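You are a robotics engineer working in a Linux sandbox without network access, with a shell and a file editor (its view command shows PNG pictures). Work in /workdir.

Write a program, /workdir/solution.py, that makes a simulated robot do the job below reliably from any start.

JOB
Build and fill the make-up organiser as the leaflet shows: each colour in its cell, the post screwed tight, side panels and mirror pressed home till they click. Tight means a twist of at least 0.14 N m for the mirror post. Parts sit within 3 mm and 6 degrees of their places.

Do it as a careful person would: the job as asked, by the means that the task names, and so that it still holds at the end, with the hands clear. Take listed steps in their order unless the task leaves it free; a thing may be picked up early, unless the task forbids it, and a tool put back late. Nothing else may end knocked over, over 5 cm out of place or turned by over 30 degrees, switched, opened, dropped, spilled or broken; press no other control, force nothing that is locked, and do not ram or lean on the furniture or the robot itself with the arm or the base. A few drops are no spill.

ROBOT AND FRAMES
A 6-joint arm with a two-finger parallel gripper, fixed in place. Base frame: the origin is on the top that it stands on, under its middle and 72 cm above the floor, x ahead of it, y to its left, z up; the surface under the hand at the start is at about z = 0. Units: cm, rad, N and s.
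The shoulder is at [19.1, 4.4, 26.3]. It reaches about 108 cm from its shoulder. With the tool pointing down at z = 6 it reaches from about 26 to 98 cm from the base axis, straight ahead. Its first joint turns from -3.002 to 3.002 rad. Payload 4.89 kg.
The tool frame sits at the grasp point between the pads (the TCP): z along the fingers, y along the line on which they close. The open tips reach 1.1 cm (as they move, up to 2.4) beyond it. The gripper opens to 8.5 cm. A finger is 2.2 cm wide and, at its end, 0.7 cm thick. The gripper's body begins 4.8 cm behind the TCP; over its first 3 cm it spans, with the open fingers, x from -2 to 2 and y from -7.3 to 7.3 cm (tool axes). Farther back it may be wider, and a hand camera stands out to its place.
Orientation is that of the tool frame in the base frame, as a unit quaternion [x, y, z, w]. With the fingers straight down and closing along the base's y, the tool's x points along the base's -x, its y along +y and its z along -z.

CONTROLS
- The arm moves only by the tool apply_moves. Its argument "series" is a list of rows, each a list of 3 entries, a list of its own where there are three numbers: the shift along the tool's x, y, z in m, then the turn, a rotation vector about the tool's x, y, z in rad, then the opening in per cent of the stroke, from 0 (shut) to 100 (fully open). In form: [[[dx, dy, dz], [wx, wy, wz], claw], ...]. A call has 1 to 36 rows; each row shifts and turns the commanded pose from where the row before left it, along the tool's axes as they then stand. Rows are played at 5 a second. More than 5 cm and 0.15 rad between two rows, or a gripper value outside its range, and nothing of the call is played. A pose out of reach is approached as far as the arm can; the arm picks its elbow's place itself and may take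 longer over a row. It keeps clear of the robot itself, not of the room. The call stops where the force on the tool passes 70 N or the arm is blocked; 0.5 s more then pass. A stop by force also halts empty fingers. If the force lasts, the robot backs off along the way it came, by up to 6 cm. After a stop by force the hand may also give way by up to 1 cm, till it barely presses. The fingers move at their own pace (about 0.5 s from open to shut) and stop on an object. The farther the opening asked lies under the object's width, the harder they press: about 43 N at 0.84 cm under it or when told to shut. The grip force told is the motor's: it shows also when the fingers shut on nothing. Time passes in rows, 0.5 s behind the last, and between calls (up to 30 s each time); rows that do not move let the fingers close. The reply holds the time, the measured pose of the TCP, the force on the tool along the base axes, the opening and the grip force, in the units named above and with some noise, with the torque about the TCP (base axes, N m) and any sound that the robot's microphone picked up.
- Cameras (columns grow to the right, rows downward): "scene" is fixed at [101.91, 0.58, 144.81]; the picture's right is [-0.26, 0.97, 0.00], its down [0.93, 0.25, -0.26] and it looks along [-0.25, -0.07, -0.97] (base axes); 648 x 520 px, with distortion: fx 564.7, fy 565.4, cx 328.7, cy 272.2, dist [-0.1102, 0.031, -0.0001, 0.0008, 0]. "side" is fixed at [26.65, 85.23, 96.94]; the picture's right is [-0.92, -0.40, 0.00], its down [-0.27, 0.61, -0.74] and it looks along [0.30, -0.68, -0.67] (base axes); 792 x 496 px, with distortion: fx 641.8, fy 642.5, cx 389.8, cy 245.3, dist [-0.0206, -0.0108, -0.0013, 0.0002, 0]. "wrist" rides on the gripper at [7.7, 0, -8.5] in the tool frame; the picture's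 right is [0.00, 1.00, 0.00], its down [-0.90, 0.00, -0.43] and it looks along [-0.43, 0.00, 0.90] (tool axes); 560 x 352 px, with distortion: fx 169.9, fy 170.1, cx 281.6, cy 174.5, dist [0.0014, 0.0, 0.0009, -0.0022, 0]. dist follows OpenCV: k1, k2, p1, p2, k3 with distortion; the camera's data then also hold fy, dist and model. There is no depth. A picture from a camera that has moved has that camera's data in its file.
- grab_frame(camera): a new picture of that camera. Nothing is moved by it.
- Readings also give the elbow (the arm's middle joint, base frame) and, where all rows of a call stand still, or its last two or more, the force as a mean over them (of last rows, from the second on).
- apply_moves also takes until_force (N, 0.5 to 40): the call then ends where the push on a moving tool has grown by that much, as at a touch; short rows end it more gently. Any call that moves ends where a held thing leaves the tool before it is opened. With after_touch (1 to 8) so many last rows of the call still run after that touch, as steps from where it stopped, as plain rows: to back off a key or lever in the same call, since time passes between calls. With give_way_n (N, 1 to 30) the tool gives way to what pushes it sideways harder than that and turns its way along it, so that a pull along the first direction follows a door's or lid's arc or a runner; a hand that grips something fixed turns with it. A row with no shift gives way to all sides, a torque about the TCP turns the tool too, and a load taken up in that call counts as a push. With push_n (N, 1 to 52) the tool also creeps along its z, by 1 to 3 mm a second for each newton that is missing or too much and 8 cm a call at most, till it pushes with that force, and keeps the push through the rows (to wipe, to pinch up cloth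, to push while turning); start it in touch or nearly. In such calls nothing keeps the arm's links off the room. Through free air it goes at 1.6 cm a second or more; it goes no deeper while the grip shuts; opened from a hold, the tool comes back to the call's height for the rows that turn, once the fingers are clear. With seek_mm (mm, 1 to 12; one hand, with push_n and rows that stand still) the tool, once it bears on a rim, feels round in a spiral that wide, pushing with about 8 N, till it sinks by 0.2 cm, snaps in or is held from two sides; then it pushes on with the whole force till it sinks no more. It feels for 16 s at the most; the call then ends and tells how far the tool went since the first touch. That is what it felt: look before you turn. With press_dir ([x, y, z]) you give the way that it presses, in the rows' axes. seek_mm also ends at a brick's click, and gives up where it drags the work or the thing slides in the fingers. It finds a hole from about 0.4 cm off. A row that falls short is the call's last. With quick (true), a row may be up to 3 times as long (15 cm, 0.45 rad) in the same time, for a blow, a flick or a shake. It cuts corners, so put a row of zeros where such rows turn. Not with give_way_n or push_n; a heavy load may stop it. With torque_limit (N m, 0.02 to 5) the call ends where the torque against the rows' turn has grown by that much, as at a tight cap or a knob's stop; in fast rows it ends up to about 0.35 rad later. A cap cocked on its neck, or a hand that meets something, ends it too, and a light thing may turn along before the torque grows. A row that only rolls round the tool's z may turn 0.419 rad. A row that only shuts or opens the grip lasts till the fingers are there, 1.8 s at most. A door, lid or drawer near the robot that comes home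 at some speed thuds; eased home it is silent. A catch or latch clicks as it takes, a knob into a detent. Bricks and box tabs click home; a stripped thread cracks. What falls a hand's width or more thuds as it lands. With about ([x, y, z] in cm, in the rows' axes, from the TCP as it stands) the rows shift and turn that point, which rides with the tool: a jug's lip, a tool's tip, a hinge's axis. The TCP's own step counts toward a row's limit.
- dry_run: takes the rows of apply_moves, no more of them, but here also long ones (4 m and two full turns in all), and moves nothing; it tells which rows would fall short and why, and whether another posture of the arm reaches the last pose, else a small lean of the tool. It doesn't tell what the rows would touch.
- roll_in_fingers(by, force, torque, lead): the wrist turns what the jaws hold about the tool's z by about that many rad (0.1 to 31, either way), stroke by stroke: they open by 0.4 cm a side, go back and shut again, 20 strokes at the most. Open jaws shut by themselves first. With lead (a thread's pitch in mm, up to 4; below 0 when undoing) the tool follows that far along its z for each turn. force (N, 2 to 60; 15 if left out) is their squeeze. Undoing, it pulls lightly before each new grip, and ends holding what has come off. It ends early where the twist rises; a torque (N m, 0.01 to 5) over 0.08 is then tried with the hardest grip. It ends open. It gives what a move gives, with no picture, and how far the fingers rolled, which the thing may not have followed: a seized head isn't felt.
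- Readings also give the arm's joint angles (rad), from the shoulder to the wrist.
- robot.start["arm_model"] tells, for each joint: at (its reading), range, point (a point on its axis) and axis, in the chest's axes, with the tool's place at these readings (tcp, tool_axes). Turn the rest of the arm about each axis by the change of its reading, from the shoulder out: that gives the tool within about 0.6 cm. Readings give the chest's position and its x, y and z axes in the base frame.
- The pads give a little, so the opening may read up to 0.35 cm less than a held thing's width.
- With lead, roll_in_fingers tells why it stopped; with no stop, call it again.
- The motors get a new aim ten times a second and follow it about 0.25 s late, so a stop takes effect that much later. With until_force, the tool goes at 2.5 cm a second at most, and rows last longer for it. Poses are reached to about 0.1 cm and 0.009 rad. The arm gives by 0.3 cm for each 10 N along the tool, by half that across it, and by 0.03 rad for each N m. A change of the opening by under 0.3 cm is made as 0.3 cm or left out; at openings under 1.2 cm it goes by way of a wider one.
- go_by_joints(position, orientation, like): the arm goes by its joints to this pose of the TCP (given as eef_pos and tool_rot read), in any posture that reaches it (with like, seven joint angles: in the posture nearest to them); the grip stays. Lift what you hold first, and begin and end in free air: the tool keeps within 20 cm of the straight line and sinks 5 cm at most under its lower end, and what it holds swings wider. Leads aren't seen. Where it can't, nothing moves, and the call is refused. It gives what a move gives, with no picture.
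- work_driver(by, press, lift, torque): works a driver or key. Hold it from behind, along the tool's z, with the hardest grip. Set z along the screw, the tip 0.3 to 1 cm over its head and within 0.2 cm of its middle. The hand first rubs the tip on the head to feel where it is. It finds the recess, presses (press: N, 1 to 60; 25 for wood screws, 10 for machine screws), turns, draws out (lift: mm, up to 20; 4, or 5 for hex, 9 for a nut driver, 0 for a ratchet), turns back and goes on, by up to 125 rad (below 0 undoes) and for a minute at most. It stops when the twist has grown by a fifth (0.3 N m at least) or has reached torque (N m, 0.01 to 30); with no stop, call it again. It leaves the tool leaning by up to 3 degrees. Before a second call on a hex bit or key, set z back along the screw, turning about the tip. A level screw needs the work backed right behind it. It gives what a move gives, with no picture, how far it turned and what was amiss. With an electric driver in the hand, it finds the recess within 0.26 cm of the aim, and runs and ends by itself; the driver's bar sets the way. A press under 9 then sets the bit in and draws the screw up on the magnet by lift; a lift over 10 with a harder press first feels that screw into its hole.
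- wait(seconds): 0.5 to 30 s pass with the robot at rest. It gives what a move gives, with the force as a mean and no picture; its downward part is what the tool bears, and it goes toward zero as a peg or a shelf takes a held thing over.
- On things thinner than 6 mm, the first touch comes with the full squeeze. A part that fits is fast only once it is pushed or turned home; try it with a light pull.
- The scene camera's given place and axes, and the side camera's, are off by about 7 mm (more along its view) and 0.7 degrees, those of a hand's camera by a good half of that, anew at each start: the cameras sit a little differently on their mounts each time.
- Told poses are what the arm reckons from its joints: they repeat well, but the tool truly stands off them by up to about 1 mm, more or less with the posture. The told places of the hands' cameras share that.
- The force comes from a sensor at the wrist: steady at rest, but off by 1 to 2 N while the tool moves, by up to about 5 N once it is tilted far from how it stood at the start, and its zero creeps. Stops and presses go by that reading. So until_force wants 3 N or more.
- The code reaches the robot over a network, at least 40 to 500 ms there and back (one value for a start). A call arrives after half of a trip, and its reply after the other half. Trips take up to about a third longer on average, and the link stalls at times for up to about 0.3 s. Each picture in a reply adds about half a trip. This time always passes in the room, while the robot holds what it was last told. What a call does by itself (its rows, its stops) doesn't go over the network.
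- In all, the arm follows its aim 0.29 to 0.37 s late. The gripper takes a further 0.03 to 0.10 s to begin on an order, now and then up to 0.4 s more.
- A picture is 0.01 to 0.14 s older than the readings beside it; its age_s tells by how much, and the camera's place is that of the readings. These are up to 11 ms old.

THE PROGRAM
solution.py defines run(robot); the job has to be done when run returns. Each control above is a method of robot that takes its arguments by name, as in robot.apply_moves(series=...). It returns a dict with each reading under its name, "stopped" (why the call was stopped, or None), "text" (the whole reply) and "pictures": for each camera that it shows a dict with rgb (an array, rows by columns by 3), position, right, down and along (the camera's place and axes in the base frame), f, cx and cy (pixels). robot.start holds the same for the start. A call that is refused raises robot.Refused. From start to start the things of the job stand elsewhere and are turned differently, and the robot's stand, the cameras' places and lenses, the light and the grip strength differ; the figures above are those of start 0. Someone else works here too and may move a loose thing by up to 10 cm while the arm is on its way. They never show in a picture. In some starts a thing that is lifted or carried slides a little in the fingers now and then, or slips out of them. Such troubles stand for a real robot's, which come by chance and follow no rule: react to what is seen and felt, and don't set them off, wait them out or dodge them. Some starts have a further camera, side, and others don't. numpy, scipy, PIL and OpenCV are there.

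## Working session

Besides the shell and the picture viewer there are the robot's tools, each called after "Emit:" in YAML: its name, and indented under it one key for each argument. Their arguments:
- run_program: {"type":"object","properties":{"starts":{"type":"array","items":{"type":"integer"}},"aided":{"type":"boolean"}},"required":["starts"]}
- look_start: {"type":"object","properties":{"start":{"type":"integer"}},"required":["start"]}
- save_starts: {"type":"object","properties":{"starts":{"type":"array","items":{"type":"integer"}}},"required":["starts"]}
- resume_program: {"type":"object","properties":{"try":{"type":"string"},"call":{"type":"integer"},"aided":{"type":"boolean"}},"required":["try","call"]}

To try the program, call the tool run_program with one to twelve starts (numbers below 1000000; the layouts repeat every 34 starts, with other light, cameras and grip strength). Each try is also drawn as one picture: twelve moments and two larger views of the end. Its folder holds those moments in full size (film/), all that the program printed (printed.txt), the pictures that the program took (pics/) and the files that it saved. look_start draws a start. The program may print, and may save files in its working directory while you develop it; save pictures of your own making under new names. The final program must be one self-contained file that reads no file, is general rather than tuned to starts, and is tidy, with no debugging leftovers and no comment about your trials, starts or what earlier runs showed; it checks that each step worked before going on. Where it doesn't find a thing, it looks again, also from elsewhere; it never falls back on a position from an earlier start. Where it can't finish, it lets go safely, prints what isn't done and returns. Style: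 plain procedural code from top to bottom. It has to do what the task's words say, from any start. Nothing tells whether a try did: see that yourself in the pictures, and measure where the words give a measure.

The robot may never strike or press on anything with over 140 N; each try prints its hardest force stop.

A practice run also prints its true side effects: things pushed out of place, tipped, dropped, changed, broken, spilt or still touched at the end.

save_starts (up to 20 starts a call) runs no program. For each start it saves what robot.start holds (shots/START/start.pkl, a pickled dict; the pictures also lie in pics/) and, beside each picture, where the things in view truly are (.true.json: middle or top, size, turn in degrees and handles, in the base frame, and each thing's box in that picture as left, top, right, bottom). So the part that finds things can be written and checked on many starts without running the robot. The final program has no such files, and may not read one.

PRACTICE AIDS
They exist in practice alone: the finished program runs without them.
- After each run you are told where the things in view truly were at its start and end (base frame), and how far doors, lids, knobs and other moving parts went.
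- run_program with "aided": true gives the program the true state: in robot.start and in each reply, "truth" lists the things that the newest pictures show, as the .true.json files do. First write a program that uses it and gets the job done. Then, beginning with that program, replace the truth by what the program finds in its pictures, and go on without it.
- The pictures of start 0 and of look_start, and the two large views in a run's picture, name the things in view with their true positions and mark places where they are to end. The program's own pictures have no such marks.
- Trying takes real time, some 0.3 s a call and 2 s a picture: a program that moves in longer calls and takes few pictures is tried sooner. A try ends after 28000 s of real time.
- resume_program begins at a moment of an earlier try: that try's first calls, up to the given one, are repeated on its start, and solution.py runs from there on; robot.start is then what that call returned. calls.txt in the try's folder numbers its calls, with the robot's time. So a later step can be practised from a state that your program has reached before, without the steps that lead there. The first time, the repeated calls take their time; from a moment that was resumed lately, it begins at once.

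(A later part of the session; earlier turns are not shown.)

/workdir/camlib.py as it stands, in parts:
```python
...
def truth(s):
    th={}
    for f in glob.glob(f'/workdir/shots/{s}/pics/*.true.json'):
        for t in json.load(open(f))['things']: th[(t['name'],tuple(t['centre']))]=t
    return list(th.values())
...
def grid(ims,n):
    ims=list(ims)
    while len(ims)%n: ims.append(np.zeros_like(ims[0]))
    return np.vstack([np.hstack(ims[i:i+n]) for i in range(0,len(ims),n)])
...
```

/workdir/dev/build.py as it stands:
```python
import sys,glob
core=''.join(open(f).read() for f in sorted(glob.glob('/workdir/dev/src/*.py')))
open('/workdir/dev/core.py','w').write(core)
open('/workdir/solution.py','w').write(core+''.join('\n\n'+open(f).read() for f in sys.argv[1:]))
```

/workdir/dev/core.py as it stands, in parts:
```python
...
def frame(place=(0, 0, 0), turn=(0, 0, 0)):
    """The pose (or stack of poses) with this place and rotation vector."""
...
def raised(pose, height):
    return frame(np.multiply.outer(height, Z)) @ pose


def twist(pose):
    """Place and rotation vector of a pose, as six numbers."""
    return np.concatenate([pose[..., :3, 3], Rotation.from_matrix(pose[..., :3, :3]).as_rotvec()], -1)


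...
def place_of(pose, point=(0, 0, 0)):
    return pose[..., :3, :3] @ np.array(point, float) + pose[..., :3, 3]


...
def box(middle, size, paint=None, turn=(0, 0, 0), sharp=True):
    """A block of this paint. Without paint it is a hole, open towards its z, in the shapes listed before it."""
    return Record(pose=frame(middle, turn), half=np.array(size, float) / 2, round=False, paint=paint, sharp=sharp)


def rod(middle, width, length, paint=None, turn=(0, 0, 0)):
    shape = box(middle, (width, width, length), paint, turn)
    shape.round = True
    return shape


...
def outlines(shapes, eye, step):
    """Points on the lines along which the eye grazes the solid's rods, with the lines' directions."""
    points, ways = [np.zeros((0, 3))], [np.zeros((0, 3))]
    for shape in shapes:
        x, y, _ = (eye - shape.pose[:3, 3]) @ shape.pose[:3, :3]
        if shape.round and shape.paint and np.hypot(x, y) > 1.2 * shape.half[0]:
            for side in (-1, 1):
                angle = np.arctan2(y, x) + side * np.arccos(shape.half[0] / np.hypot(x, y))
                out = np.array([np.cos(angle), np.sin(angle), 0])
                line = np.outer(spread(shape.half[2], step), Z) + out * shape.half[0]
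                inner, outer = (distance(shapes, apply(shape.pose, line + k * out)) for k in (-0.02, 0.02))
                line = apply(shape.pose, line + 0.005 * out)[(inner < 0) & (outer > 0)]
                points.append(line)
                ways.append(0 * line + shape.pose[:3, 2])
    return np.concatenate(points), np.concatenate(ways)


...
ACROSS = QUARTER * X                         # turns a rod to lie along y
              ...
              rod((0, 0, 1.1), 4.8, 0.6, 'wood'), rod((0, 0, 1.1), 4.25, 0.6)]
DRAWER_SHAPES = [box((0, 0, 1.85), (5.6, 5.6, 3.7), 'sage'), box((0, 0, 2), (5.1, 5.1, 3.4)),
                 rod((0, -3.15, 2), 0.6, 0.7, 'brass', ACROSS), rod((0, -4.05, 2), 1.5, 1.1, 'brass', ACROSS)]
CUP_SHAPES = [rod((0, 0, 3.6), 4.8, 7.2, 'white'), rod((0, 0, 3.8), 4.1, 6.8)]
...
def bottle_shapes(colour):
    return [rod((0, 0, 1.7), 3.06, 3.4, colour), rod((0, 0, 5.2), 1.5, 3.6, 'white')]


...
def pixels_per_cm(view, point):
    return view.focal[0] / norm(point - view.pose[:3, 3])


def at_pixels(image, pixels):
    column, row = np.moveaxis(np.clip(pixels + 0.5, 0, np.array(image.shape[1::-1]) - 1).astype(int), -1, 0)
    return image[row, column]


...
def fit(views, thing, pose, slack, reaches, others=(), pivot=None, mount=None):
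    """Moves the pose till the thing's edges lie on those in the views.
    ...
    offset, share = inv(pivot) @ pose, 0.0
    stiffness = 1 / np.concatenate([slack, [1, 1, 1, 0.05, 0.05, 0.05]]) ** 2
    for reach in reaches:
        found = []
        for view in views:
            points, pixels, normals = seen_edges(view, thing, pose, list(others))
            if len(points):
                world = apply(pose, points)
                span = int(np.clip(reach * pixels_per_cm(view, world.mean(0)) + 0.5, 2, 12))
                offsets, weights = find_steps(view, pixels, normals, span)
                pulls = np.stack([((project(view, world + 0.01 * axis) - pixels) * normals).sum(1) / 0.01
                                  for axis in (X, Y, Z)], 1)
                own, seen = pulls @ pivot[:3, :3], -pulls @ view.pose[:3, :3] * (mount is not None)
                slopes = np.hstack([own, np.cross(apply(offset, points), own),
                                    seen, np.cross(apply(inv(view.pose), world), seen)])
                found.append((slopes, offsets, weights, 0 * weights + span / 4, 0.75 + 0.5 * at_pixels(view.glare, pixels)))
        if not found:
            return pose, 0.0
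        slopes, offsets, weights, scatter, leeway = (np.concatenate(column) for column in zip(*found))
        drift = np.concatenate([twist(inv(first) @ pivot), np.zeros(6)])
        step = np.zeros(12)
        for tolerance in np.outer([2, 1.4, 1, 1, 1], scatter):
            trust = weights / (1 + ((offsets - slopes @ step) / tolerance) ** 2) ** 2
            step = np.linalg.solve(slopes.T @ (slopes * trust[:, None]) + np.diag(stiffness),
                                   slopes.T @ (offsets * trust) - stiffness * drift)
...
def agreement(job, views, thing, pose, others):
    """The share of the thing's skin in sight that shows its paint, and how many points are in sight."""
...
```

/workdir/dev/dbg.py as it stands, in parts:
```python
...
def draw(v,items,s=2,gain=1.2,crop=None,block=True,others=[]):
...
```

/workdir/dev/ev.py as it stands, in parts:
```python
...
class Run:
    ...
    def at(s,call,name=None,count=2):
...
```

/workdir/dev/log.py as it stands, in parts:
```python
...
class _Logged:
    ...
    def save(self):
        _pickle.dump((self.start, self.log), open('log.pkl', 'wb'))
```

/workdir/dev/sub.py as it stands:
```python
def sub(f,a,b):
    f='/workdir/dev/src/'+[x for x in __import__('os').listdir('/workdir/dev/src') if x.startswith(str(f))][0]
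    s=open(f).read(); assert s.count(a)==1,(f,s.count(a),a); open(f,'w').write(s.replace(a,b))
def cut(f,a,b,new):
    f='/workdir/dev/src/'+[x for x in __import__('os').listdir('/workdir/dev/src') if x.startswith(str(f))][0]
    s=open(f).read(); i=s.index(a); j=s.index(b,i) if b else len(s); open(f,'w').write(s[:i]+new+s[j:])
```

View /tmp/a.png

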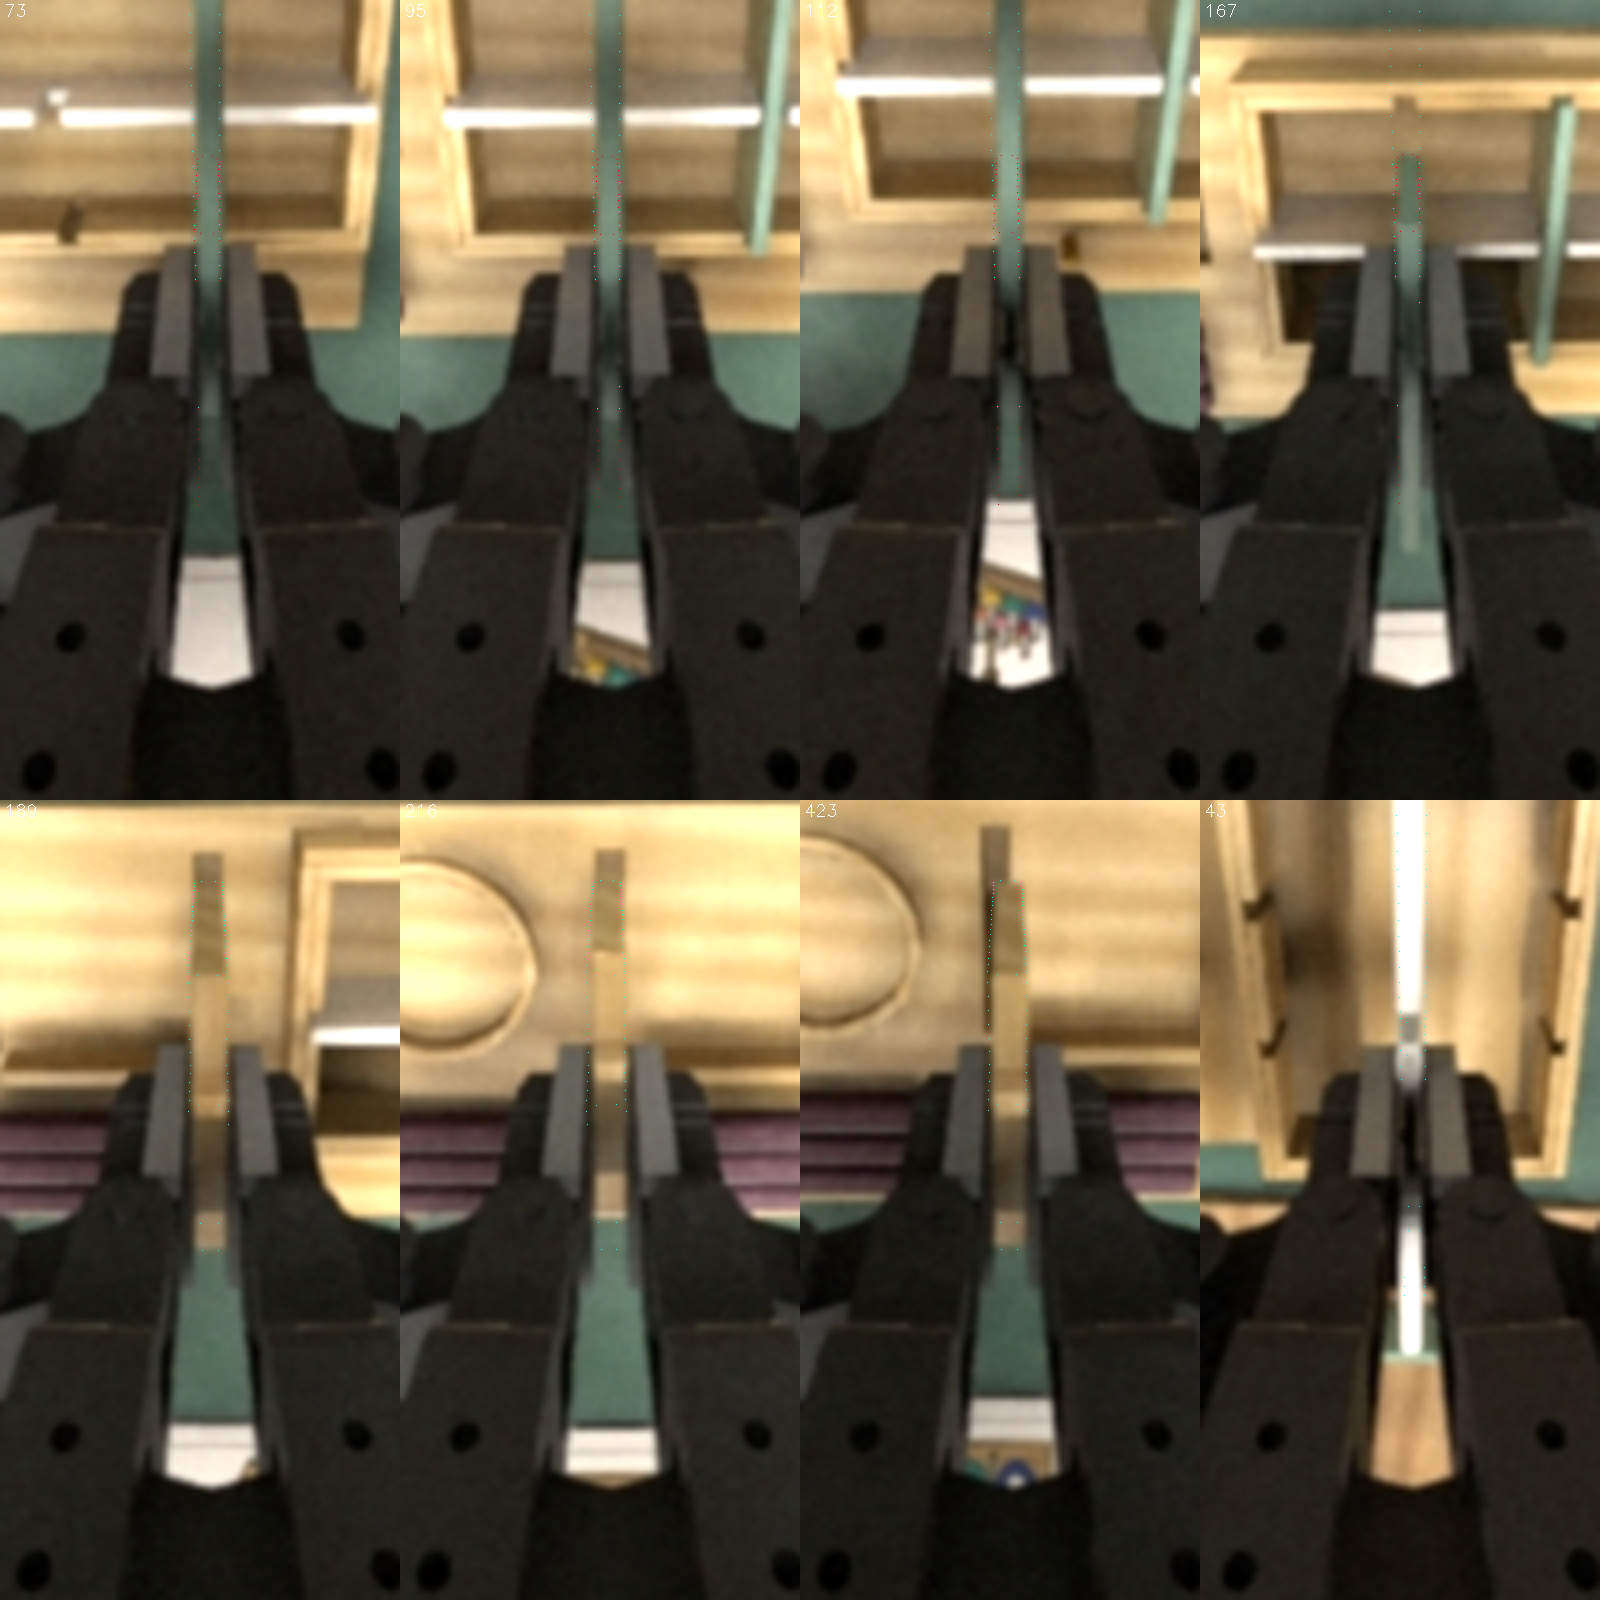

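```bash
cd /workdir/dev; cat > d8.py <<'E'
from ev import *
R=Run(11,9); ims=[]
for call,name,s in ((463,'drawer',5),(459,'drawer',4),(537,'red bottle',7),(580,'orange bottle',7)):
    job,V=R.at(call,name); p=R.T[name]
    for v in V: ims.append(draw(v,[(p,p.pose)],s,1.7,crop=450,block=False))
save('/tmp/a.png',grid(ims,4))
print([x for x in truth(9) if x['name'] in('little drawer',)], place_of(R.at(463)[0].parts[6].pose,R.T['drawer'].middle))
E
python d8.py
```

```text
[{'name': 'little drawer', 'centre': [40.3, 23.5, 2.8], 'size': [5.6, 7.4, 3.7], 'yaw': -70.0, 'tilt': 0, 'foot_top_z': [0.9, 4.6], 'box': [508, 338, 549, 375]}] [40.248 23.412  2.713]
```

View /tmp/a.png

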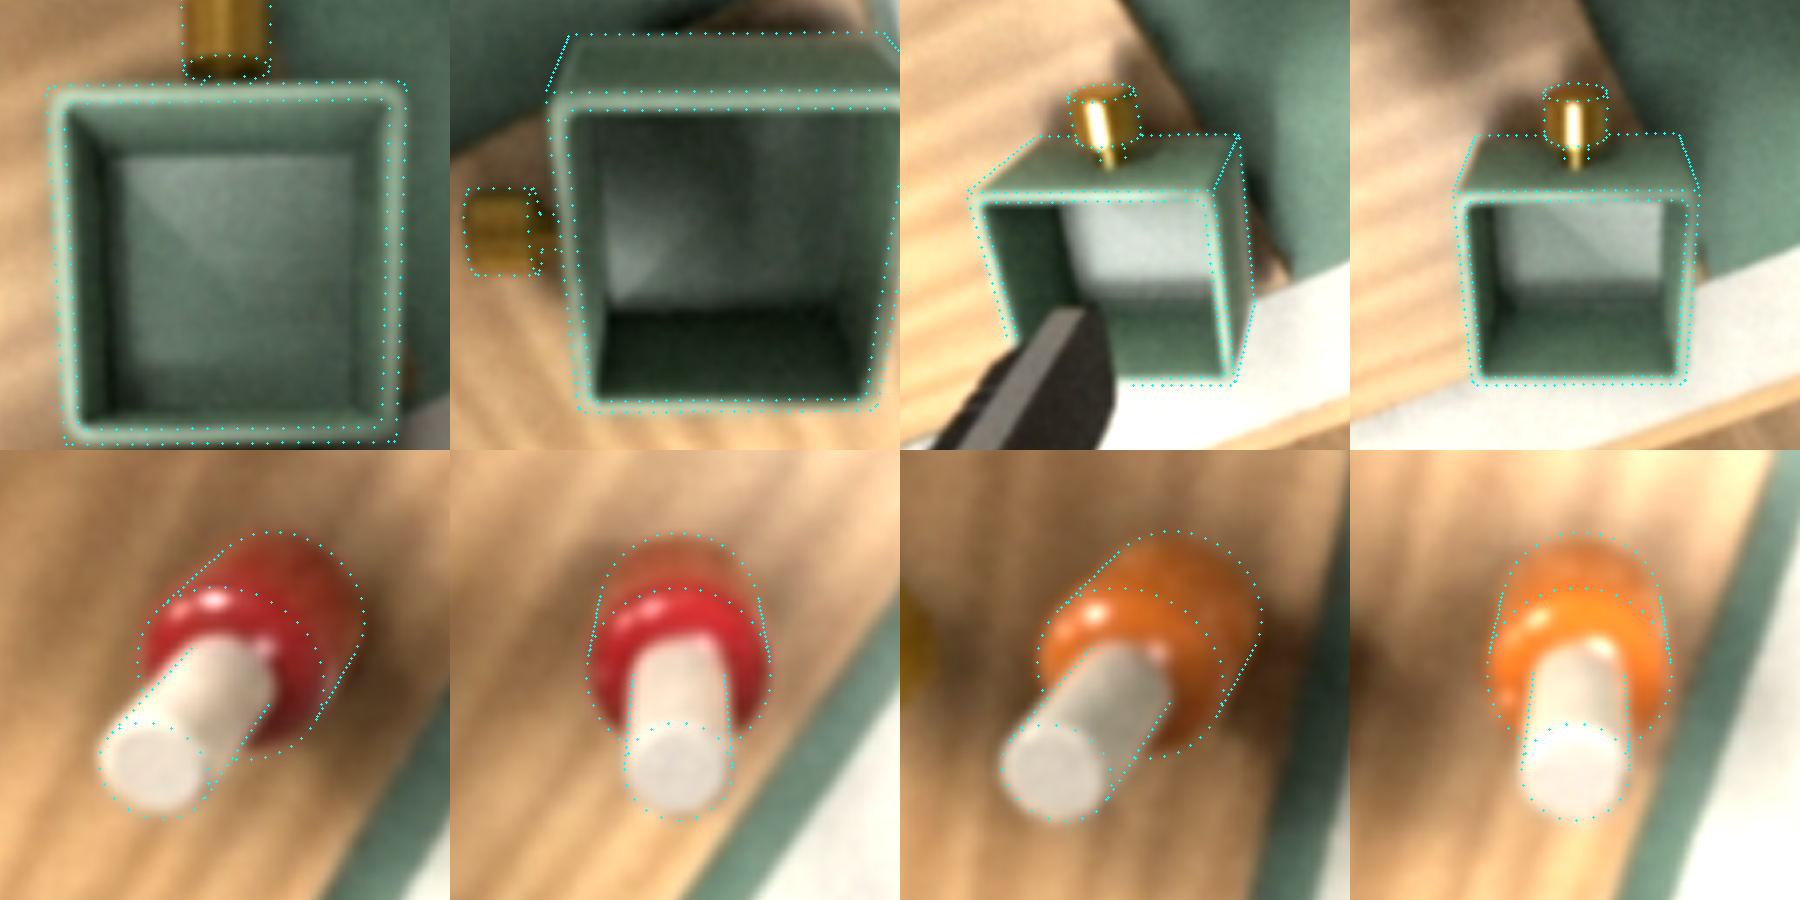

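```bash
cd /workdir/dev; python - <<'E'
from sub import *
sub('20',"box((0, 0, 1.85), (5.6, 5.6, 3.7), 'sage'), box((0, 0, 2), (5.1, 5.1, 3.4)),","box((0, 0, 1.84), (5.52, 5.52, 3.68), 'sage'), box((0, 0, 2), (5.05, 5.05, 3.4)),")
sub('20',"rod((0, -3.15, 2), 0.6, 0.7, 'brass', ACROSS), rod((0, -4.05, 2), 1.5, 1.1, 'brass', ACROSS)]","rod((0, -3.1, 2), 0.6, 0.8, 'brass', ACROSS), rod((0, -4.03, 2), 1.45, 1.06, 'brass', ACROSS)]")
sub('20',"return [rod((0, 0, 1.7), 3.06, 3.4, colour), rod((0, 0, 5.2), 1.5, 3.6, 'white')]","return [rod((0, 0, 1.58), 3, 3.16, colour), rod((0, 0, 3.25), 2.3, 0.4, colour, sharp=False),\n            rod((0, 0, 5.18), 1.48, 3.5, 'white')]")
sub('10',"def rod(middle, width, length, paint=None, turn=(0, 0, 0)):\n    shape = box(middle, (width, width, length), paint, turn)","def rod(middle, width, length, paint=None, turn=(0, 0, 0), sharp=True):\n    shape = box(middle, (width, width, length), paint, turn, sharp)")
sub('10',"if shape.round and shape.paint and np.hypot","if shape.round and shape.paint and shape.sharp and np.hypot")
sub('40',"                span = int(np.clip(reach * pixels_per_cm(view, world.mean(0)) + 0.5, 2, 12))\n","                scale = pixels_per_cm(view, world.mean(0))\n                span = int(np.clip(reach * scale + 0.5, 2, 12))\n")
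sub('40',"0 * weights + span / 4, 0.75 + 0.5 * at_pixels(view.glare, pixels)))","0 * weights + span / 4,\n                              0.6 + 0.03 * scale + 0.4 * at_pixels(view.glare, pixels)))")
E
python build.py; cat > d9.py <<'E'
from ev import *
import re
R=Run(11,9)
L=[l for l in open('/workdir/runs/011_start9/trace.txt')]
ev=[]; name=None
for l in L:
    m=re.search(r'find (.*?) [01]\.\d\d',l)
    if ' plan ' in l: cur=name
    if m and ' hold' not in l: last=m.group(1)
    if 'took True' in l: first=True
    if ' hold ' in l: ev.append(int(l.split()[0]))
order=['long divider','left short divider']+['right short divider']*4+['left side panel']+['right side panel']*4+['top panel']+[c+' bottle' for c in ('red','pink','orange','blue','teal','yellow')]+['brush cup','ring dish','mirror post','mirror']
print(len(ev),len(order))
for call,name in zip(ev,order):
    job,V=R.at(call,count=1); p=R.T[name]; v=V[0]
    k=[i for i in range(call) if R.log[i][0]=='apply_moves' and R.log[i][1]['series'][-1][2]==0 and R.log[i-1][1].get('until_force')==6][-1]
    st=[x for x in R.states if x[0]<=k and x[1]==name][-1]; r=R.log[k][2]; tool=frame(r['eef_pos'],Rotation.from_quat(r['tool_rot']).as_rotvec())
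    hold=inv(tool)@st[2][name]; 
    g=min(p.grips,key=lambda g:min(np.abs(hold@t-inv(g.pose)).sum() for t in p.turns)); hold=inv(g.pose)
    out=[]
    for s in (0,.5,1,1.5):
      for a in (0,-.12,.12):
        q,sh=fit([v],p,raised(v.tool@frame(turn=a*Y)@hold,-s),[0.1,0.002,0.1,0.001,0.03,0.001],(0.3,0.2,0.15),pivot=v.tool)
        out.append((sh*agreement(job,[v],p,q,[])[0]**.5,twist(inv(v.tool)@q@inv(hold))[[0,2,4]]))
    b=sorted(out,key=lambda o:-o[0])
    print(call,name[:12],'%.2f'%out[0][0],out[0][1].round(2),'|',' '.join('%.2f %s'%(o[0],o[1].round(2)) for o in b[:3]))
E
python d9.py
```

```text
22 22
43 long divider 0.45 [0.03 0.01 0.  ] | 0.53 [-0.04  0.44  0.  ] 0.50 [0.01 0.49 0.12] 0.45 [0.03 0.01 0.  ]
73 left short d 0.35 [ 0.02  0.01 -0.  ] | 0.53 [-0.06  1.    0.11] 0.52 [-0.01  0.51  0.11] 0.50 [0.05 0.02 0.11]
95 right short  0.23 [-0.01  0.   -0.  ] | 0.49 [-0.05  1.    0.11] 0.46 [-0.01  0.51  0.11] 0.44 [0.1  1.51 0.03]
112 right short  0.22 [-0.03 -0.   -0.01] | 0.43 [ 0.02  0.5  -0.13] 0.43 [ 0.15  1.5  -0.12] 0.28 [ 0.14  1.   -0.11]
131 right short  0.60 [-0.01  0.02  0.  ] | 0.60 [-0.01  0.02  0.  ] 0.58 [-0.15  1.    0.01] 0.56 [-0.09  0.5   0.  ]
167 right short  0.39 [0.   0.01 0.  ] | 0.52 [-0.09  0.47 -0.01] 0.39 [0.   0.01 0.  ] 0.37 [-0.02  1.   -0.13]
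189 left side pa 0.39 [-0.    0.02  0.  ] | 0.51 [-0.05  0.5   0.12] 0.51 [0.04 0.04 0.12] 0.40 [0.07 1.51 0.03]
216 right side p 0.22 [0.04 0.04 0.  ] | 0.39 [-0.03  1.02  0.1 ] 0.33 [-0.12  1.49  0.09] 0.33 [-0.    0.5   0.12]
237 right side p 0.17 [0. 0. 0.] | 0.38 [-0.09  1.54  0.13] 0.29 [-0.04  1.02 -0.11] 0.29 [-0.14  1.5   0.  ]
265 right side p 0.26 [-0.06 -0.05 -0.01] | 0.34 [-0.22  1.48 -0.13] 0.34 [-0.1   1.02  0.12] 0.26 [-0.2   1.5   0.12]
423 right side p 0.38 [0.   0.01 0.01] | 0.45 [-0.1   0.45 -0.01] 0.38 [0.   0.01 0.01] 0.36 [0.05 0.02 0.12]
445 top panel 0.64 [ 0.01  0.07 -0.01] | 0.64 [ 0.01  0.07 -0.01] 0.55 [-0.07  0.28 -0.04] 0.48 [0.06 0.05 0.12]
544 red bottle 0.34 [ 0.   -0.02  0.01] | 0.41 [-0.01  0.5  -0.01] 0.35 [-0.07  0.98 -0.02] 0.34 [ 0.   -0.02  0.01]
566 pink bottle 0.31 [-0.05 -0.04 -0.01] | 0.31 [-0.05 -0.04 -0.01] 0.28 [0.04 1.53 0.13] 0.23 [0.02 0.99 0.01]
588 orange bottl 0.34 [-0.02 -0.01 -0.02] | 0.34 [-0.02 -0.01 -0.02] 0.26 [0.03 1.51 0.13] 0.25 [-0.06 -0.06  0.12]
610 blue bottle 0.42 [-0.01 -0.01 -0.01] | 0.42 [-0.01 -0.01 -0.01] 0.32 [-0.04  0.48 -0.03] 0.24 [ 0.06  0.02 -0.1 ]
632 teal bottle 0.34 [0.02 0.03 0.  ] | 0.34 [0.02 0.03 0.  ] 0.30 [ 0.21  0.46 -0.08] 0.26 [ 0.04 -0.01 -0.09]
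653 yellow bottl 0.51 [ 0.01  0.01 -0.  ] | 0.51 [ 0.01  0.01 -0.  ] 0.35 [-0.05  0.47 -0.02] 0.30 [ 0.1   1.03 -0.08]
675 brush cup 0.49 [ 0.04  0.06 -0.  ] | 0.49 [ 0.04  0.06 -0.  ] 0.44 [ 0.03  0.07 -0.01] 0.39 [-0.14  0.44  0.01]
701 ring dish 0.40 [-0.07 -0.03 -0.01] | 0.40 [-0.07 -0.03 -0.01] 0.38 [ 0.05  0.05 -0.08] 0.30 [-0.1  -0.05  0.12]
723 mirror post 0.58 [-0.06 -0.03 -0.  ] | 0.58 [-0.06 -0.03 -0.  ] 0.39 [-0.04  0.49 -0.02] 0.35 [ 0.04  0.04 -0.12]
745 mirror 0.41 [ 0.04 -0.02  0.01] | 0.47 [-0.34  1.5   0.01] 0.41 [ 0.04 -0.02  0.01] 0.36 [-0.33  0.94 -0.15]
```

```bash
cd /workdir/runs; sed -n 308,358p 011_start9/trace.txt | grep -v " plan \| took True\| base True\| hold " | cut -c1-150 | awk '{$2=""; print}'; cd ../dev; python - <<'E'
from ev import *
R=Run(11,9)
for i in range(722,729):
    n,k,r=R.log[i]
    if 'eef_pos' in r: print(i,n,r['eef_pos'],r['contact_force'],r['grip_width'],r['stopped'],r.get('fingers rolled'),r.get('strokes'),r['time'])
E
```

```text
655  feel 9 short 0.00 miss [-0.04 -0.02 0.49] F [-2.6, 0.6, 7.1]
664  find yellow bottle 0.63 [0.44 0. ] [-4.14 -3.58 1.4 ] up 1.00 0s
664  == yellow bottle done
668  find brush cup 0.57 [0.07 0. ] [38.66 -1.65 0.87] up 1.00 0s
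670  feel 6 short 0.00 miss [0.1 0.05 0.09] F [-0.5, 0.2, 0.6]
677  feel 9 short 0.00 miss [0.04 0.05 0.1 ] F [-0.2, -0.6, 0.6]
685  find brush cup 0.56 [0.1 0. ] [11.46 -2.56 1.4 ] up 1.00 0s
685  == brush cup done
689  find ring dish 0.50 [0.05 0. ] [31.35 -4.02 0.88] up 1.00 1s
693  find ring dish 0.31 [0.02 0. ] [31.34 -4. 0.88] up 1.00 1s
695  feel 6 short 0.00 miss [ 0.03 -0. 0.17] F [-0.7, -0.4, 0.4]
703  feel 9 short 0.00 miss [0.02 0.01 0.11] F [-1.4, -0.7, 3.8]
711  find ring dish 0.50 [0.05 0. ] [ 3.42 -2.6 6.2 ] up 1.00 1s
711  == ring dish done
715  find mirror post 0.48 [0.1 0. ] [21.35 6.2 0.88] up 1.00 1s
718  feel 6 short 0.00 miss [ 0.04 -0.08 0.05] F [-0.9, -0.4, 0.5]
725  feel 9 short 0.54 miss [-0.01 -0.05 -0. ] F [-1.0, -0.2, 1.2]
727  screwed [-8.06 4.57 1.19] ['fingers rolled: 4.852', 'strokes: 4', 'stopped: the twist at the wrist rose to the torque asked for']
734  find mirror post 0.63 [0.03 0. ] [-8.07 4.61 1.4 ] up 1.00 0s
734  == mirror post done
738  find mirror 0.53 [0.08 0.01] [34.93 5.72 0.88] up 1.00 1s
740  feel 6 short 0.00 miss [ 0.11 -0.02 0.02] F [-0.5, -0.4, 0.5]
747  feel 9 short 0.00 miss [0.01 0.03 0.24] F [0.2, 1.2, 4.3]
751  pressed [-0.6, 4.3, 10.2, 16.9, 21.6, 24.4]
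760  find mirror 0.68 [0.05 0.07] [-8.58 4.44 10.86] up 1.00 0s
760  == mirror done
723 apply_moves [61.69, -22.59, 13.21] [-1.3, -0.4, -0.3] 2.6 None None None 1205.3
724 apply_moves [61.65, -22.53, 11.95] [-1.0, -0.2, 1.2] 2.6 stopped in row 9: the force on the tool changed by as much as was asked; the commanded pose now lies on the row's line, as far along as the tool got None None 1208.0
725 roll_in_fingers [61.72, -22.44, 11.48] [-0.5, -0.6, 0.5] 3.89 None 20.001 7 1272.3
726 roll_in_fingers [61.68, -22.44, 11.35] [-1.0, -0.7, 0.1] 3.89 the twist at the wrist rose to the torque asked for 4.852 4 1307.0
727 apply_moves [61.68, -22.44, 11.35] [-0.8, -0.6, 0.1] 3.15 None None None 1308.1
728 apply_moves [61.68, -22.44, 11.35] [-1.0, -0.5, 0.2] 3.15 None None None 1309.2
```

```bash
cd /workdir/dev; ls; wc -l src/*.py; cat src/10_geometry.py src/20_parts.py
```

```text
build.py
cal_scene.pkl
col1.py
col2.py
col3.py
core.py
d1.py
d2.py
d3.py
d4.py
d5.py
d6.py
d7.py
d8.py
d9.py
dbg.py
ev.py
explore1.py
explore2.py
explore3.py
fake.py
geo1.py
geo2.py
geo3.py
geo4.py
geo5.py
geo6.py
geohead.py
log.pkl
log.py
m1.py
mech1.py
mech2.py
replay.py
shapefit.py
showlog.py
src
sub.py
surv1.py
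t1.py
t10.py
t2.py
t3.py
t4.py
t5.py
t6.py
t7.py
t8.py
t9.py
trace.py
vis.py
  186 src/10_geometry.py
   81 src/20_parts.py
  142 src/30_arm.py
  138 src/40_vision.py
  215 src/45_search.py
   94 src/50_plan.py
   93 src/55_grips.py
   62 src/60_survey.py
   94 src/70_choose.py
   85 src/75_watch.py
  226 src/80_handle.py
 1416 total
"""Builds and fills the make-up organiser.

Lengths are in cm and angles in rad. A pose is a 4 x 4 matrix; unless said otherwise it is given in
the robot's frame. The organiser's own frame lies under the middle of its base, with x along the
base from the tray to the cup's ring and y towards the back.
"""
from types import SimpleNamespace as Record

import cv2
import numpy as np
from numpy.linalg import inv, norm
from scipy.spatial.transform import Rotation

X, Y, Z = np.eye(3)
QUARTER = np.pi / 2


class Setback(Exception):
    """A step has gone wrong in a way that may be put right."""


# ---------------------------------------------------------------------------------------------
# Poses and solids

def frame(place=(0, 0, 0), turn=(0, 0, 0)):
    """The pose (or stack of poses) with this place and rotation vector."""
    place, turn = np.broadcast_arrays(np.array(place, float), np.array(turn, float))
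    pose = np.zeros(place.shape[:-1] + (4, 4))
    pose[..., :3, :3] = Rotation.from_rotvec(turn.reshape(-1, 3)).as_matrix().reshape(turn.shape + (3,))
    pose[..., :3, 3] = place
    pose[..., 3, 3] = 1
    return pose


def spin(angles):
    """Turns about z."""
    return frame(turn=np.multiply.outer(angles, Z))


def raised(pose, height):
    return frame(np.multiply.outer(height, Z)) @ pose


def twist(pose):
    """Place and rotation vector of a pose, as six numbers."""
    return np.concatenate([pose[..., :3, 3], Rotation.from_matrix(pose[..., :3, :3]).as_rotvec()], -1)


def apply(pose, points):
    return np.asarray(points, float) @ np.swapaxes(pose[..., :3, :3], -1, -2) + pose[..., None, :3, 3]


def place_of(pose, point=(0, 0, 0)):
    return pose[..., :3, :3] @ np.array(point, float) + pose[..., :3, 3]


def unit(vectors):
    return vectors / (norm(vectors, axis=-1, keepdims=True) + 1e-12)


def box(middle, size, paint=None, turn=(0, 0, 0), sharp=True):
    """A block of this paint. Without paint it is a hole, open towards its z, in the shapes listed before it."""
    return Record(pose=frame(middle, turn), half=np.array(size, float) / 2, round=False, paint=paint, sharp=sharp)


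def rod(middle, width, length, paint=None, turn=(0, 0, 0), sharp=True):
    shape = box(middle, (width, width, length), paint, turn, sharp)
    shape.round = True
    return shape


def shape_distance(shape, points):
    """How far points lie outside one shape; negative within it."""
    local = (points - shape.pose[:3, 3]) @ shape.pose[:3, :3]
    over = np.abs(local) - shape.half
    if shape.round:
        over[..., 0] = np.hypot(local[..., 0], local[..., 1]) - shape.half[0]
        over[..., 1] = -np.inf
    if not shape.paint:
        over[..., 2] = -local[..., 2] - shape.half[2]
    return norm(np.maximum(over, 0), axis=-1) + np.minimum(over.max(-1), 0)


def distance(shapes, points):
    """How far points lie outside the solid that the shapes make up."""
    gap = np.full(points.shape[:-1], np.inf)
    for shape in shapes:
        own = shape_distance(shape, points)
        gap = np.minimum(gap, own) if shape.paint else np.maximum(gap, -own)
    return gap


def first_hit(shapes, eye, rays):
    """The distance at which each ray from the eye meets the solid."""
    near, far = [], []
    for shape in shapes:
        start = (eye - shape.pose[:3, 3]) @ shape.pose[:3, :3]
        way = rays @ shape.pose[:3, :3] + 1e-12
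        one, other = (-shape.half - start) / way, (shape.half - start) / way
        low, high = np.minimum(one, other), np.maximum(one, other)
        if shape.round:
            flat = way[:, 0] ** 2 + way[:, 1] ** 2
            middle = -(way[:, :2] @ start[:2]) / flat
            square = middle ** 2 - (start[:2] @ start[:2] - shape.half[0] ** 2) / flat
            root = np.sign(square) * np.sqrt(np.abs(square))
            low[:, :2], high[:, :2] = (middle - root)[:, None], (middle + root)[:, None]
        near.append(low.max(1))
        far.append(high.min(1))
    trials = np.array([a if shape.paint else b for shape, a, b in zip(shapes, near, far)]) + 1e-3
    filled = np.zeros(trials.shape, bool)
    for shape, a, b in zip(shapes, near, far):
        filled[(trials > a) & (trials < b)] = bool(shape.paint)
    return np.where(filled & (trials > 0), trials, np.inf).min(0)


def spread(half, step):
    count = max(2, round(2 * half / step))
    return ((np.arange(count) + 0.5) / count * 2 - 1) * half


def circle(radius, step):
    angles = spread(np.pi, min(step / radius, 0.4))
    return np.stack([np.cos(angles), np.sin(angles), 0 * angles], 1)


def creases(shapes, step):
    """Points on the solid's outer edges, with the edges' directions."""
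    points, ways = [], []
    for shape in shapes:
        half = shape.half
        if shape.round:
            out = circle(half[0], step)
            edges = [(out * half[0] + end * half[2] * Z, out, Z) for end in (-1, 1)]
        else:
            edges = [(np.outer(spread(half @ along, step), along) + half * (a * one + b * other), one, other)
                     for along, one, other in ((X, Y, Z), (Y, Z, X), (Z, X, Y)) for a in (-1, 1) for b in (-1, 1)]
        for edge, one, other in edges:
            filled = sum(distance(shapes, apply(shape.pose, edge + 0.02 * (a * one + b * other))) < 0
                         for a in (-1, 1) for b in (-1, 1))
            outer = (filled == 1) & shape.sharp
            points.append(apply(shape.pose, edge)[outer])
            ways.append((np.cross(one, other) + 0 * edge)[outer] @ shape.pose[:3, :3].T)
    return np.concatenate(points), np.concatenate(ways)


def outlines(shapes, eye, step):
    """Points on the lines along which the eye grazes the solid's rods, with the lines' directions."""
    points, ways = [np.zeros((0, 3))], [np.zeros((0, 3))]
    for shape in shapes:
        x, y, _ = (eye - shape.pose[:3, 3]) @ shape.pose[:3, :3]
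        if shape.round and shape.paint and shape.sharp and np.hypot(x, y) > 1.2 * shape.half[0]:
            for side in (-1, 1):
                angle = np.arctan2(y, x) + side * np.arccos(shape.half[0] / np.hypot(x, y))
                out = np.array([np.cos(angle), np.sin(angle), 0])
                line = np.outer(spread(shape.half[2], step), Z) + out * shape.half[0]
                inner, outer = (distance(shapes, apply(shape.pose, line + k * out)) for k in (-0.02, 0.02))
                line = apply(shape.pose, line + 0.005 * out)[(inner < 0) & (outer > 0)]
                points.append(line)
                ways.append(0 * line + shape.pose[:3, 2])
    return np.concatenate(points), np.concatenate(ways)


def skin(shapes, step):
    """Points on the solid's faces, with their outward normals and their paints."""
    points, normals, paints = [], [], []
    for shape in shapes:
        half = shape.half
        faces = []
        for out, one, other in ((Z, X, Y),) if shape.round else ((Z, X, Y), (X, Y, Z), (Y, Z, X)):
            face = np.array([a * one + b * other
                             for a in spread(half @ one, step) for b in spread(half @ other, step)])
            faces += [(face + end * half * out, 0 * face + end * out) for end in (-1, 1)]
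        if shape.round:
            out = circle(half[0], step)
            faces += [(out * half[0] + z * Z, out) for z in spread(half[2], step)]
            faces += [(out * (half[0] - 0.15) + end * half[2] * Z, 0 * out + end * Z) for end in (-1, 1)]
        for face, out in faces:
            face, out = apply(shape.pose, face), out @ shape.pose[:3, :3].T * (1 if shape.paint else -1)
            bare = (distance(shapes, face - 0.01 * out) < 0) & (distance(shapes, face + 0.01 * out) > 0)
            points.append(face[bare])
            normals.append(out[bare])
    points, normals = np.concatenate(points), np.concatenate(normals)
    paints = np.empty(len(points), object)
    for shape in shapes:
        paints[shape_distance(shape, points - 0.01 * normals) < 0] = shape.paint
    return points, normals, paints


# ---------------------------------------------------------------------------------------------
# The kit. A part's frame lies under the middle of its foot, with z up and x along its length.

FLOOR = 1.4                                  # top of the base plate
TRAY = np.array([-8.1, -1.9, FLOOR])         # middle of the tray's floor
TRAY_RIM = 3.6
STAND = np.array([3.4, -2.6, FLOOR])         # middle of the floor between the side panels
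PANEL_FOOT = 0.6                             # bottom of the side panels' slots
ROOF = PANEL_FOOT + 4.8                      # the side panels' shoulders
RING = np.array([11.5, -2.6, FLOOR])
STUD = np.array([-8.1, 4.6, FLOOR])
BOARD = 0.86                                 # thickness of the boards that the kit is laid out on
ROWS = (('red', 'pink', 'orange'), ('blue', 'teal', 'yellow'))      # back row, front row
ACROSS = QUARTER * X                         # turns a rod to lie along y


def holder(seat, size, slot):
    """A slotted block on a board, in which a flat part stands ready."""
    middle, turn = np.split(twist(raised(seat, 0.55)), 2)
    return [box(middle, (*size, 1.1), 'board', turn), box(middle, (*slot, 1.1), None, turn)]


BASE_SHAPES = [
    box((0, 0, 0.7), (29.6, 13.4, 1.4), 'wood'),
    box(TRAY + 1.1 * Z, (12.4, 8.6, 2.2), 'wood'), box(TRAY + 1.1 * Z, (11, 7.2, 2.2)),
    box(TRAY + 1.1 * Z, (11.7, 0.5, 2.2)),
    *[box(TRAY + (x, 0, 1.1), (0.5, 7.9, 2.2)) for x in (-1.9, 1.9)],
    *[box(STAND + (x, 0, -0.4), (0.7, 5.9, 0.8)) for x in (-3.2, 3.2)],
    box(STAND + (0, 3.06, 0.575), (5.1, 0.5, 1.15), 'wood'),
    rod(RING + 0.3 * Z, 5.8, 0.6, 'wood'), rod(RING + 0.3 * Z, 5.1, 0.6),
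    rod(STUD + 0.575 * Z, 0.6, 1.15, 'brass'),
    box((7, 4.15, 1.85), (13.2, 3.5, 0.9), 'purple', sharp=False)]
LONG_SEAT, SHORT_SEATS = frame((0, 10.5, BOARD)), frame([(8.5, 3, BOARD), (-8.5, 3, BOARD)], QUARTER * Z)
SIDE_SEATS = frame([(-9.04, 0, BOARD), (-4.03, 0, BOARD)], QUARTER * Z)
LEFT_BOARD_SHAPES = [
    box((0, 0, BOARD / 2), (23.9, 27.9, BOARD), 'board'),
    *holder(LONG_SEAT, (13.1, 1.83), (11.7, 0.5)),
    *holder(SHORT_SEATS[0], (9.27, 1.83), (7.9, 0.5)), *holder(SHORT_SEATS[1], (9.27, 1.83), (7.9, 0.5))]
RIGHT_BOARD_SHAPES = [
    box((0, 0, BOARD / 2), (23.9, 27.9, BOARD), 'board'),
    *holder(SIDE_SEATS[0], (7.25, 2.05), (5.9, 0.7)), *holder(SIDE_SEATS[1], (7.25, 2.05), (5.9, 0.7)),
    *[box((x, -9.6, BOARD + 0.38), (0.75, 3.6, 0.76), 'board') for x in (-8.36, -3.75)]]
LEAFLET_SHAPES = [box((0, 27.4, 13.2), (48, 3, 33), 'white', -0.53 * X), box((0, 38, 9), (48, 20, 18), 'white')]
ROBOT_STAND_SHAPES = [box((-2.5, 0, 1.5), (31, 36.4, 3), 'white')]
UNSEEN_SHAPES = [box((0, 0, 3.5), (130, 50, 7), 'wood'), *[box((x, 0, 6), (48, 50, 12), 'wood') for x in (-41, 41)]]
LONG_SHAPES = [box((0, 0, 1.5), (11.6, 0.4, 3), 'white'), *[box((x, 0, 2.225), (0.6, 0.4, 1.55)) for x in (-1.9, 1.9)]]
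SHORT_SHAPES = [box((0, 0, 1.5), (7.8, 0.4, 3), 'sage'), box((0, 0, 0.775), (0.55, 0.4, 1.55), turn=np.pi * X)]
SIDE_SHAPES = [box((0, 0, 2.4), (5.8, 0.6, 4.8), 'wood'), box((0, 0, 5.3), (2.4, 0.6, 1), 'wood')]
TOP_SHAPES = [box((0, 0, 0.4), (8.8, 5.8, 0.8), 'wood'), *[box((x, 0, 0.4), (0.75, 2.55, 0.8)) for x in (-3.2, 3.2)],
              rod((0, 0, 1.1), 4.8, 0.6, 'wood'), rod((0, 0, 1.1), 4.25, 0.6)]
DRAWER_SHAPES = [box((0, 0, 1.84), (5.52, 5.52, 3.68), 'sage'), box((0, 0, 2), (5.05, 5.05, 3.4)),
                 rod((0, -3.1, 2), 0.6, 0.8, 'brass', ACROSS), rod((0, -4.03, 2), 1.45, 1.06, 'brass', ACROSS)]
CUP_SHAPES = [rod((0, 0, 3.6), 4.8, 7.2, 'white'), rod((0, 0, 3.8), 4.1, 6.8)]
DISH_SHAPES = [rod((0, 0, 0.95), 4, 1.9, 'rose'), rod((0, 0, 1.15), 3.25, 1.5), rod((0, 0, 1.5), 0.6, 2.2, 'rose')]
POST_SHAPES = [rod((0, 0, 0.675), 2.15, 1.35, 'brass'), rod((0, 0, 4.5), 1.15, 6.4, 'brass'),
               rod((0, 0, 8.6), 2.4, 1.8, 'brass'), rod((0, 0, 10.1), 0.55, 1.2, 'brass')]
MIRROR_SHAPES = [rod((0, 0, 1), 1.6, 2, 'brass'), rod((0, 0, 6.55), 9.1, 1, 'brass', ACROSS),
                 rod((0, -0.48, 6.55), 8.27, 0.04, 'glass', ACROSS)]


def bottle_shapes(colour):
    return [rod((0, 0, 1.58), 3, 3.16, colour), rod((0, 0, 3.25), 2.3, 0.4, colour, sharp=False),
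            rod((0, 0, 5.18), 1.48, 3.5, 'white')]


def new_thing(name, shapes, turns=1, rests=(np.eye(4),), highest_rest=0.0, pose=None, **more):
    """Something to be seen and kept clear of; its pose is None till it is found.

    It looks the same in so many turns about its z. rests are the tilts in which it may be found.
    """
    coarse = 1 if max(shape.half.max() for shape in shapes) < 15 else 8
    points, normals, paints = skin(shapes, 0.6 * coarse)
    edges = creases(shapes, 0.25 * coarse)
    low, high = edges[0].min(0), edges[0].max(0)
    return Record(name=name, shapes=shapes, edges=edges, points=points, normals=normals, paints=paints,
                  middle=(low + high) / 2, half=(high - low) / 2, pose=pose, merit=0.0,
                  rests=rests, highest_rest=highest_rest,
                  radius=norm(edges[0] - (low + high) / 2, axis=1).max() + 0.1,
                  turns=spin(np.arange(turns) * 2 * np.pi / turns), **more)
```

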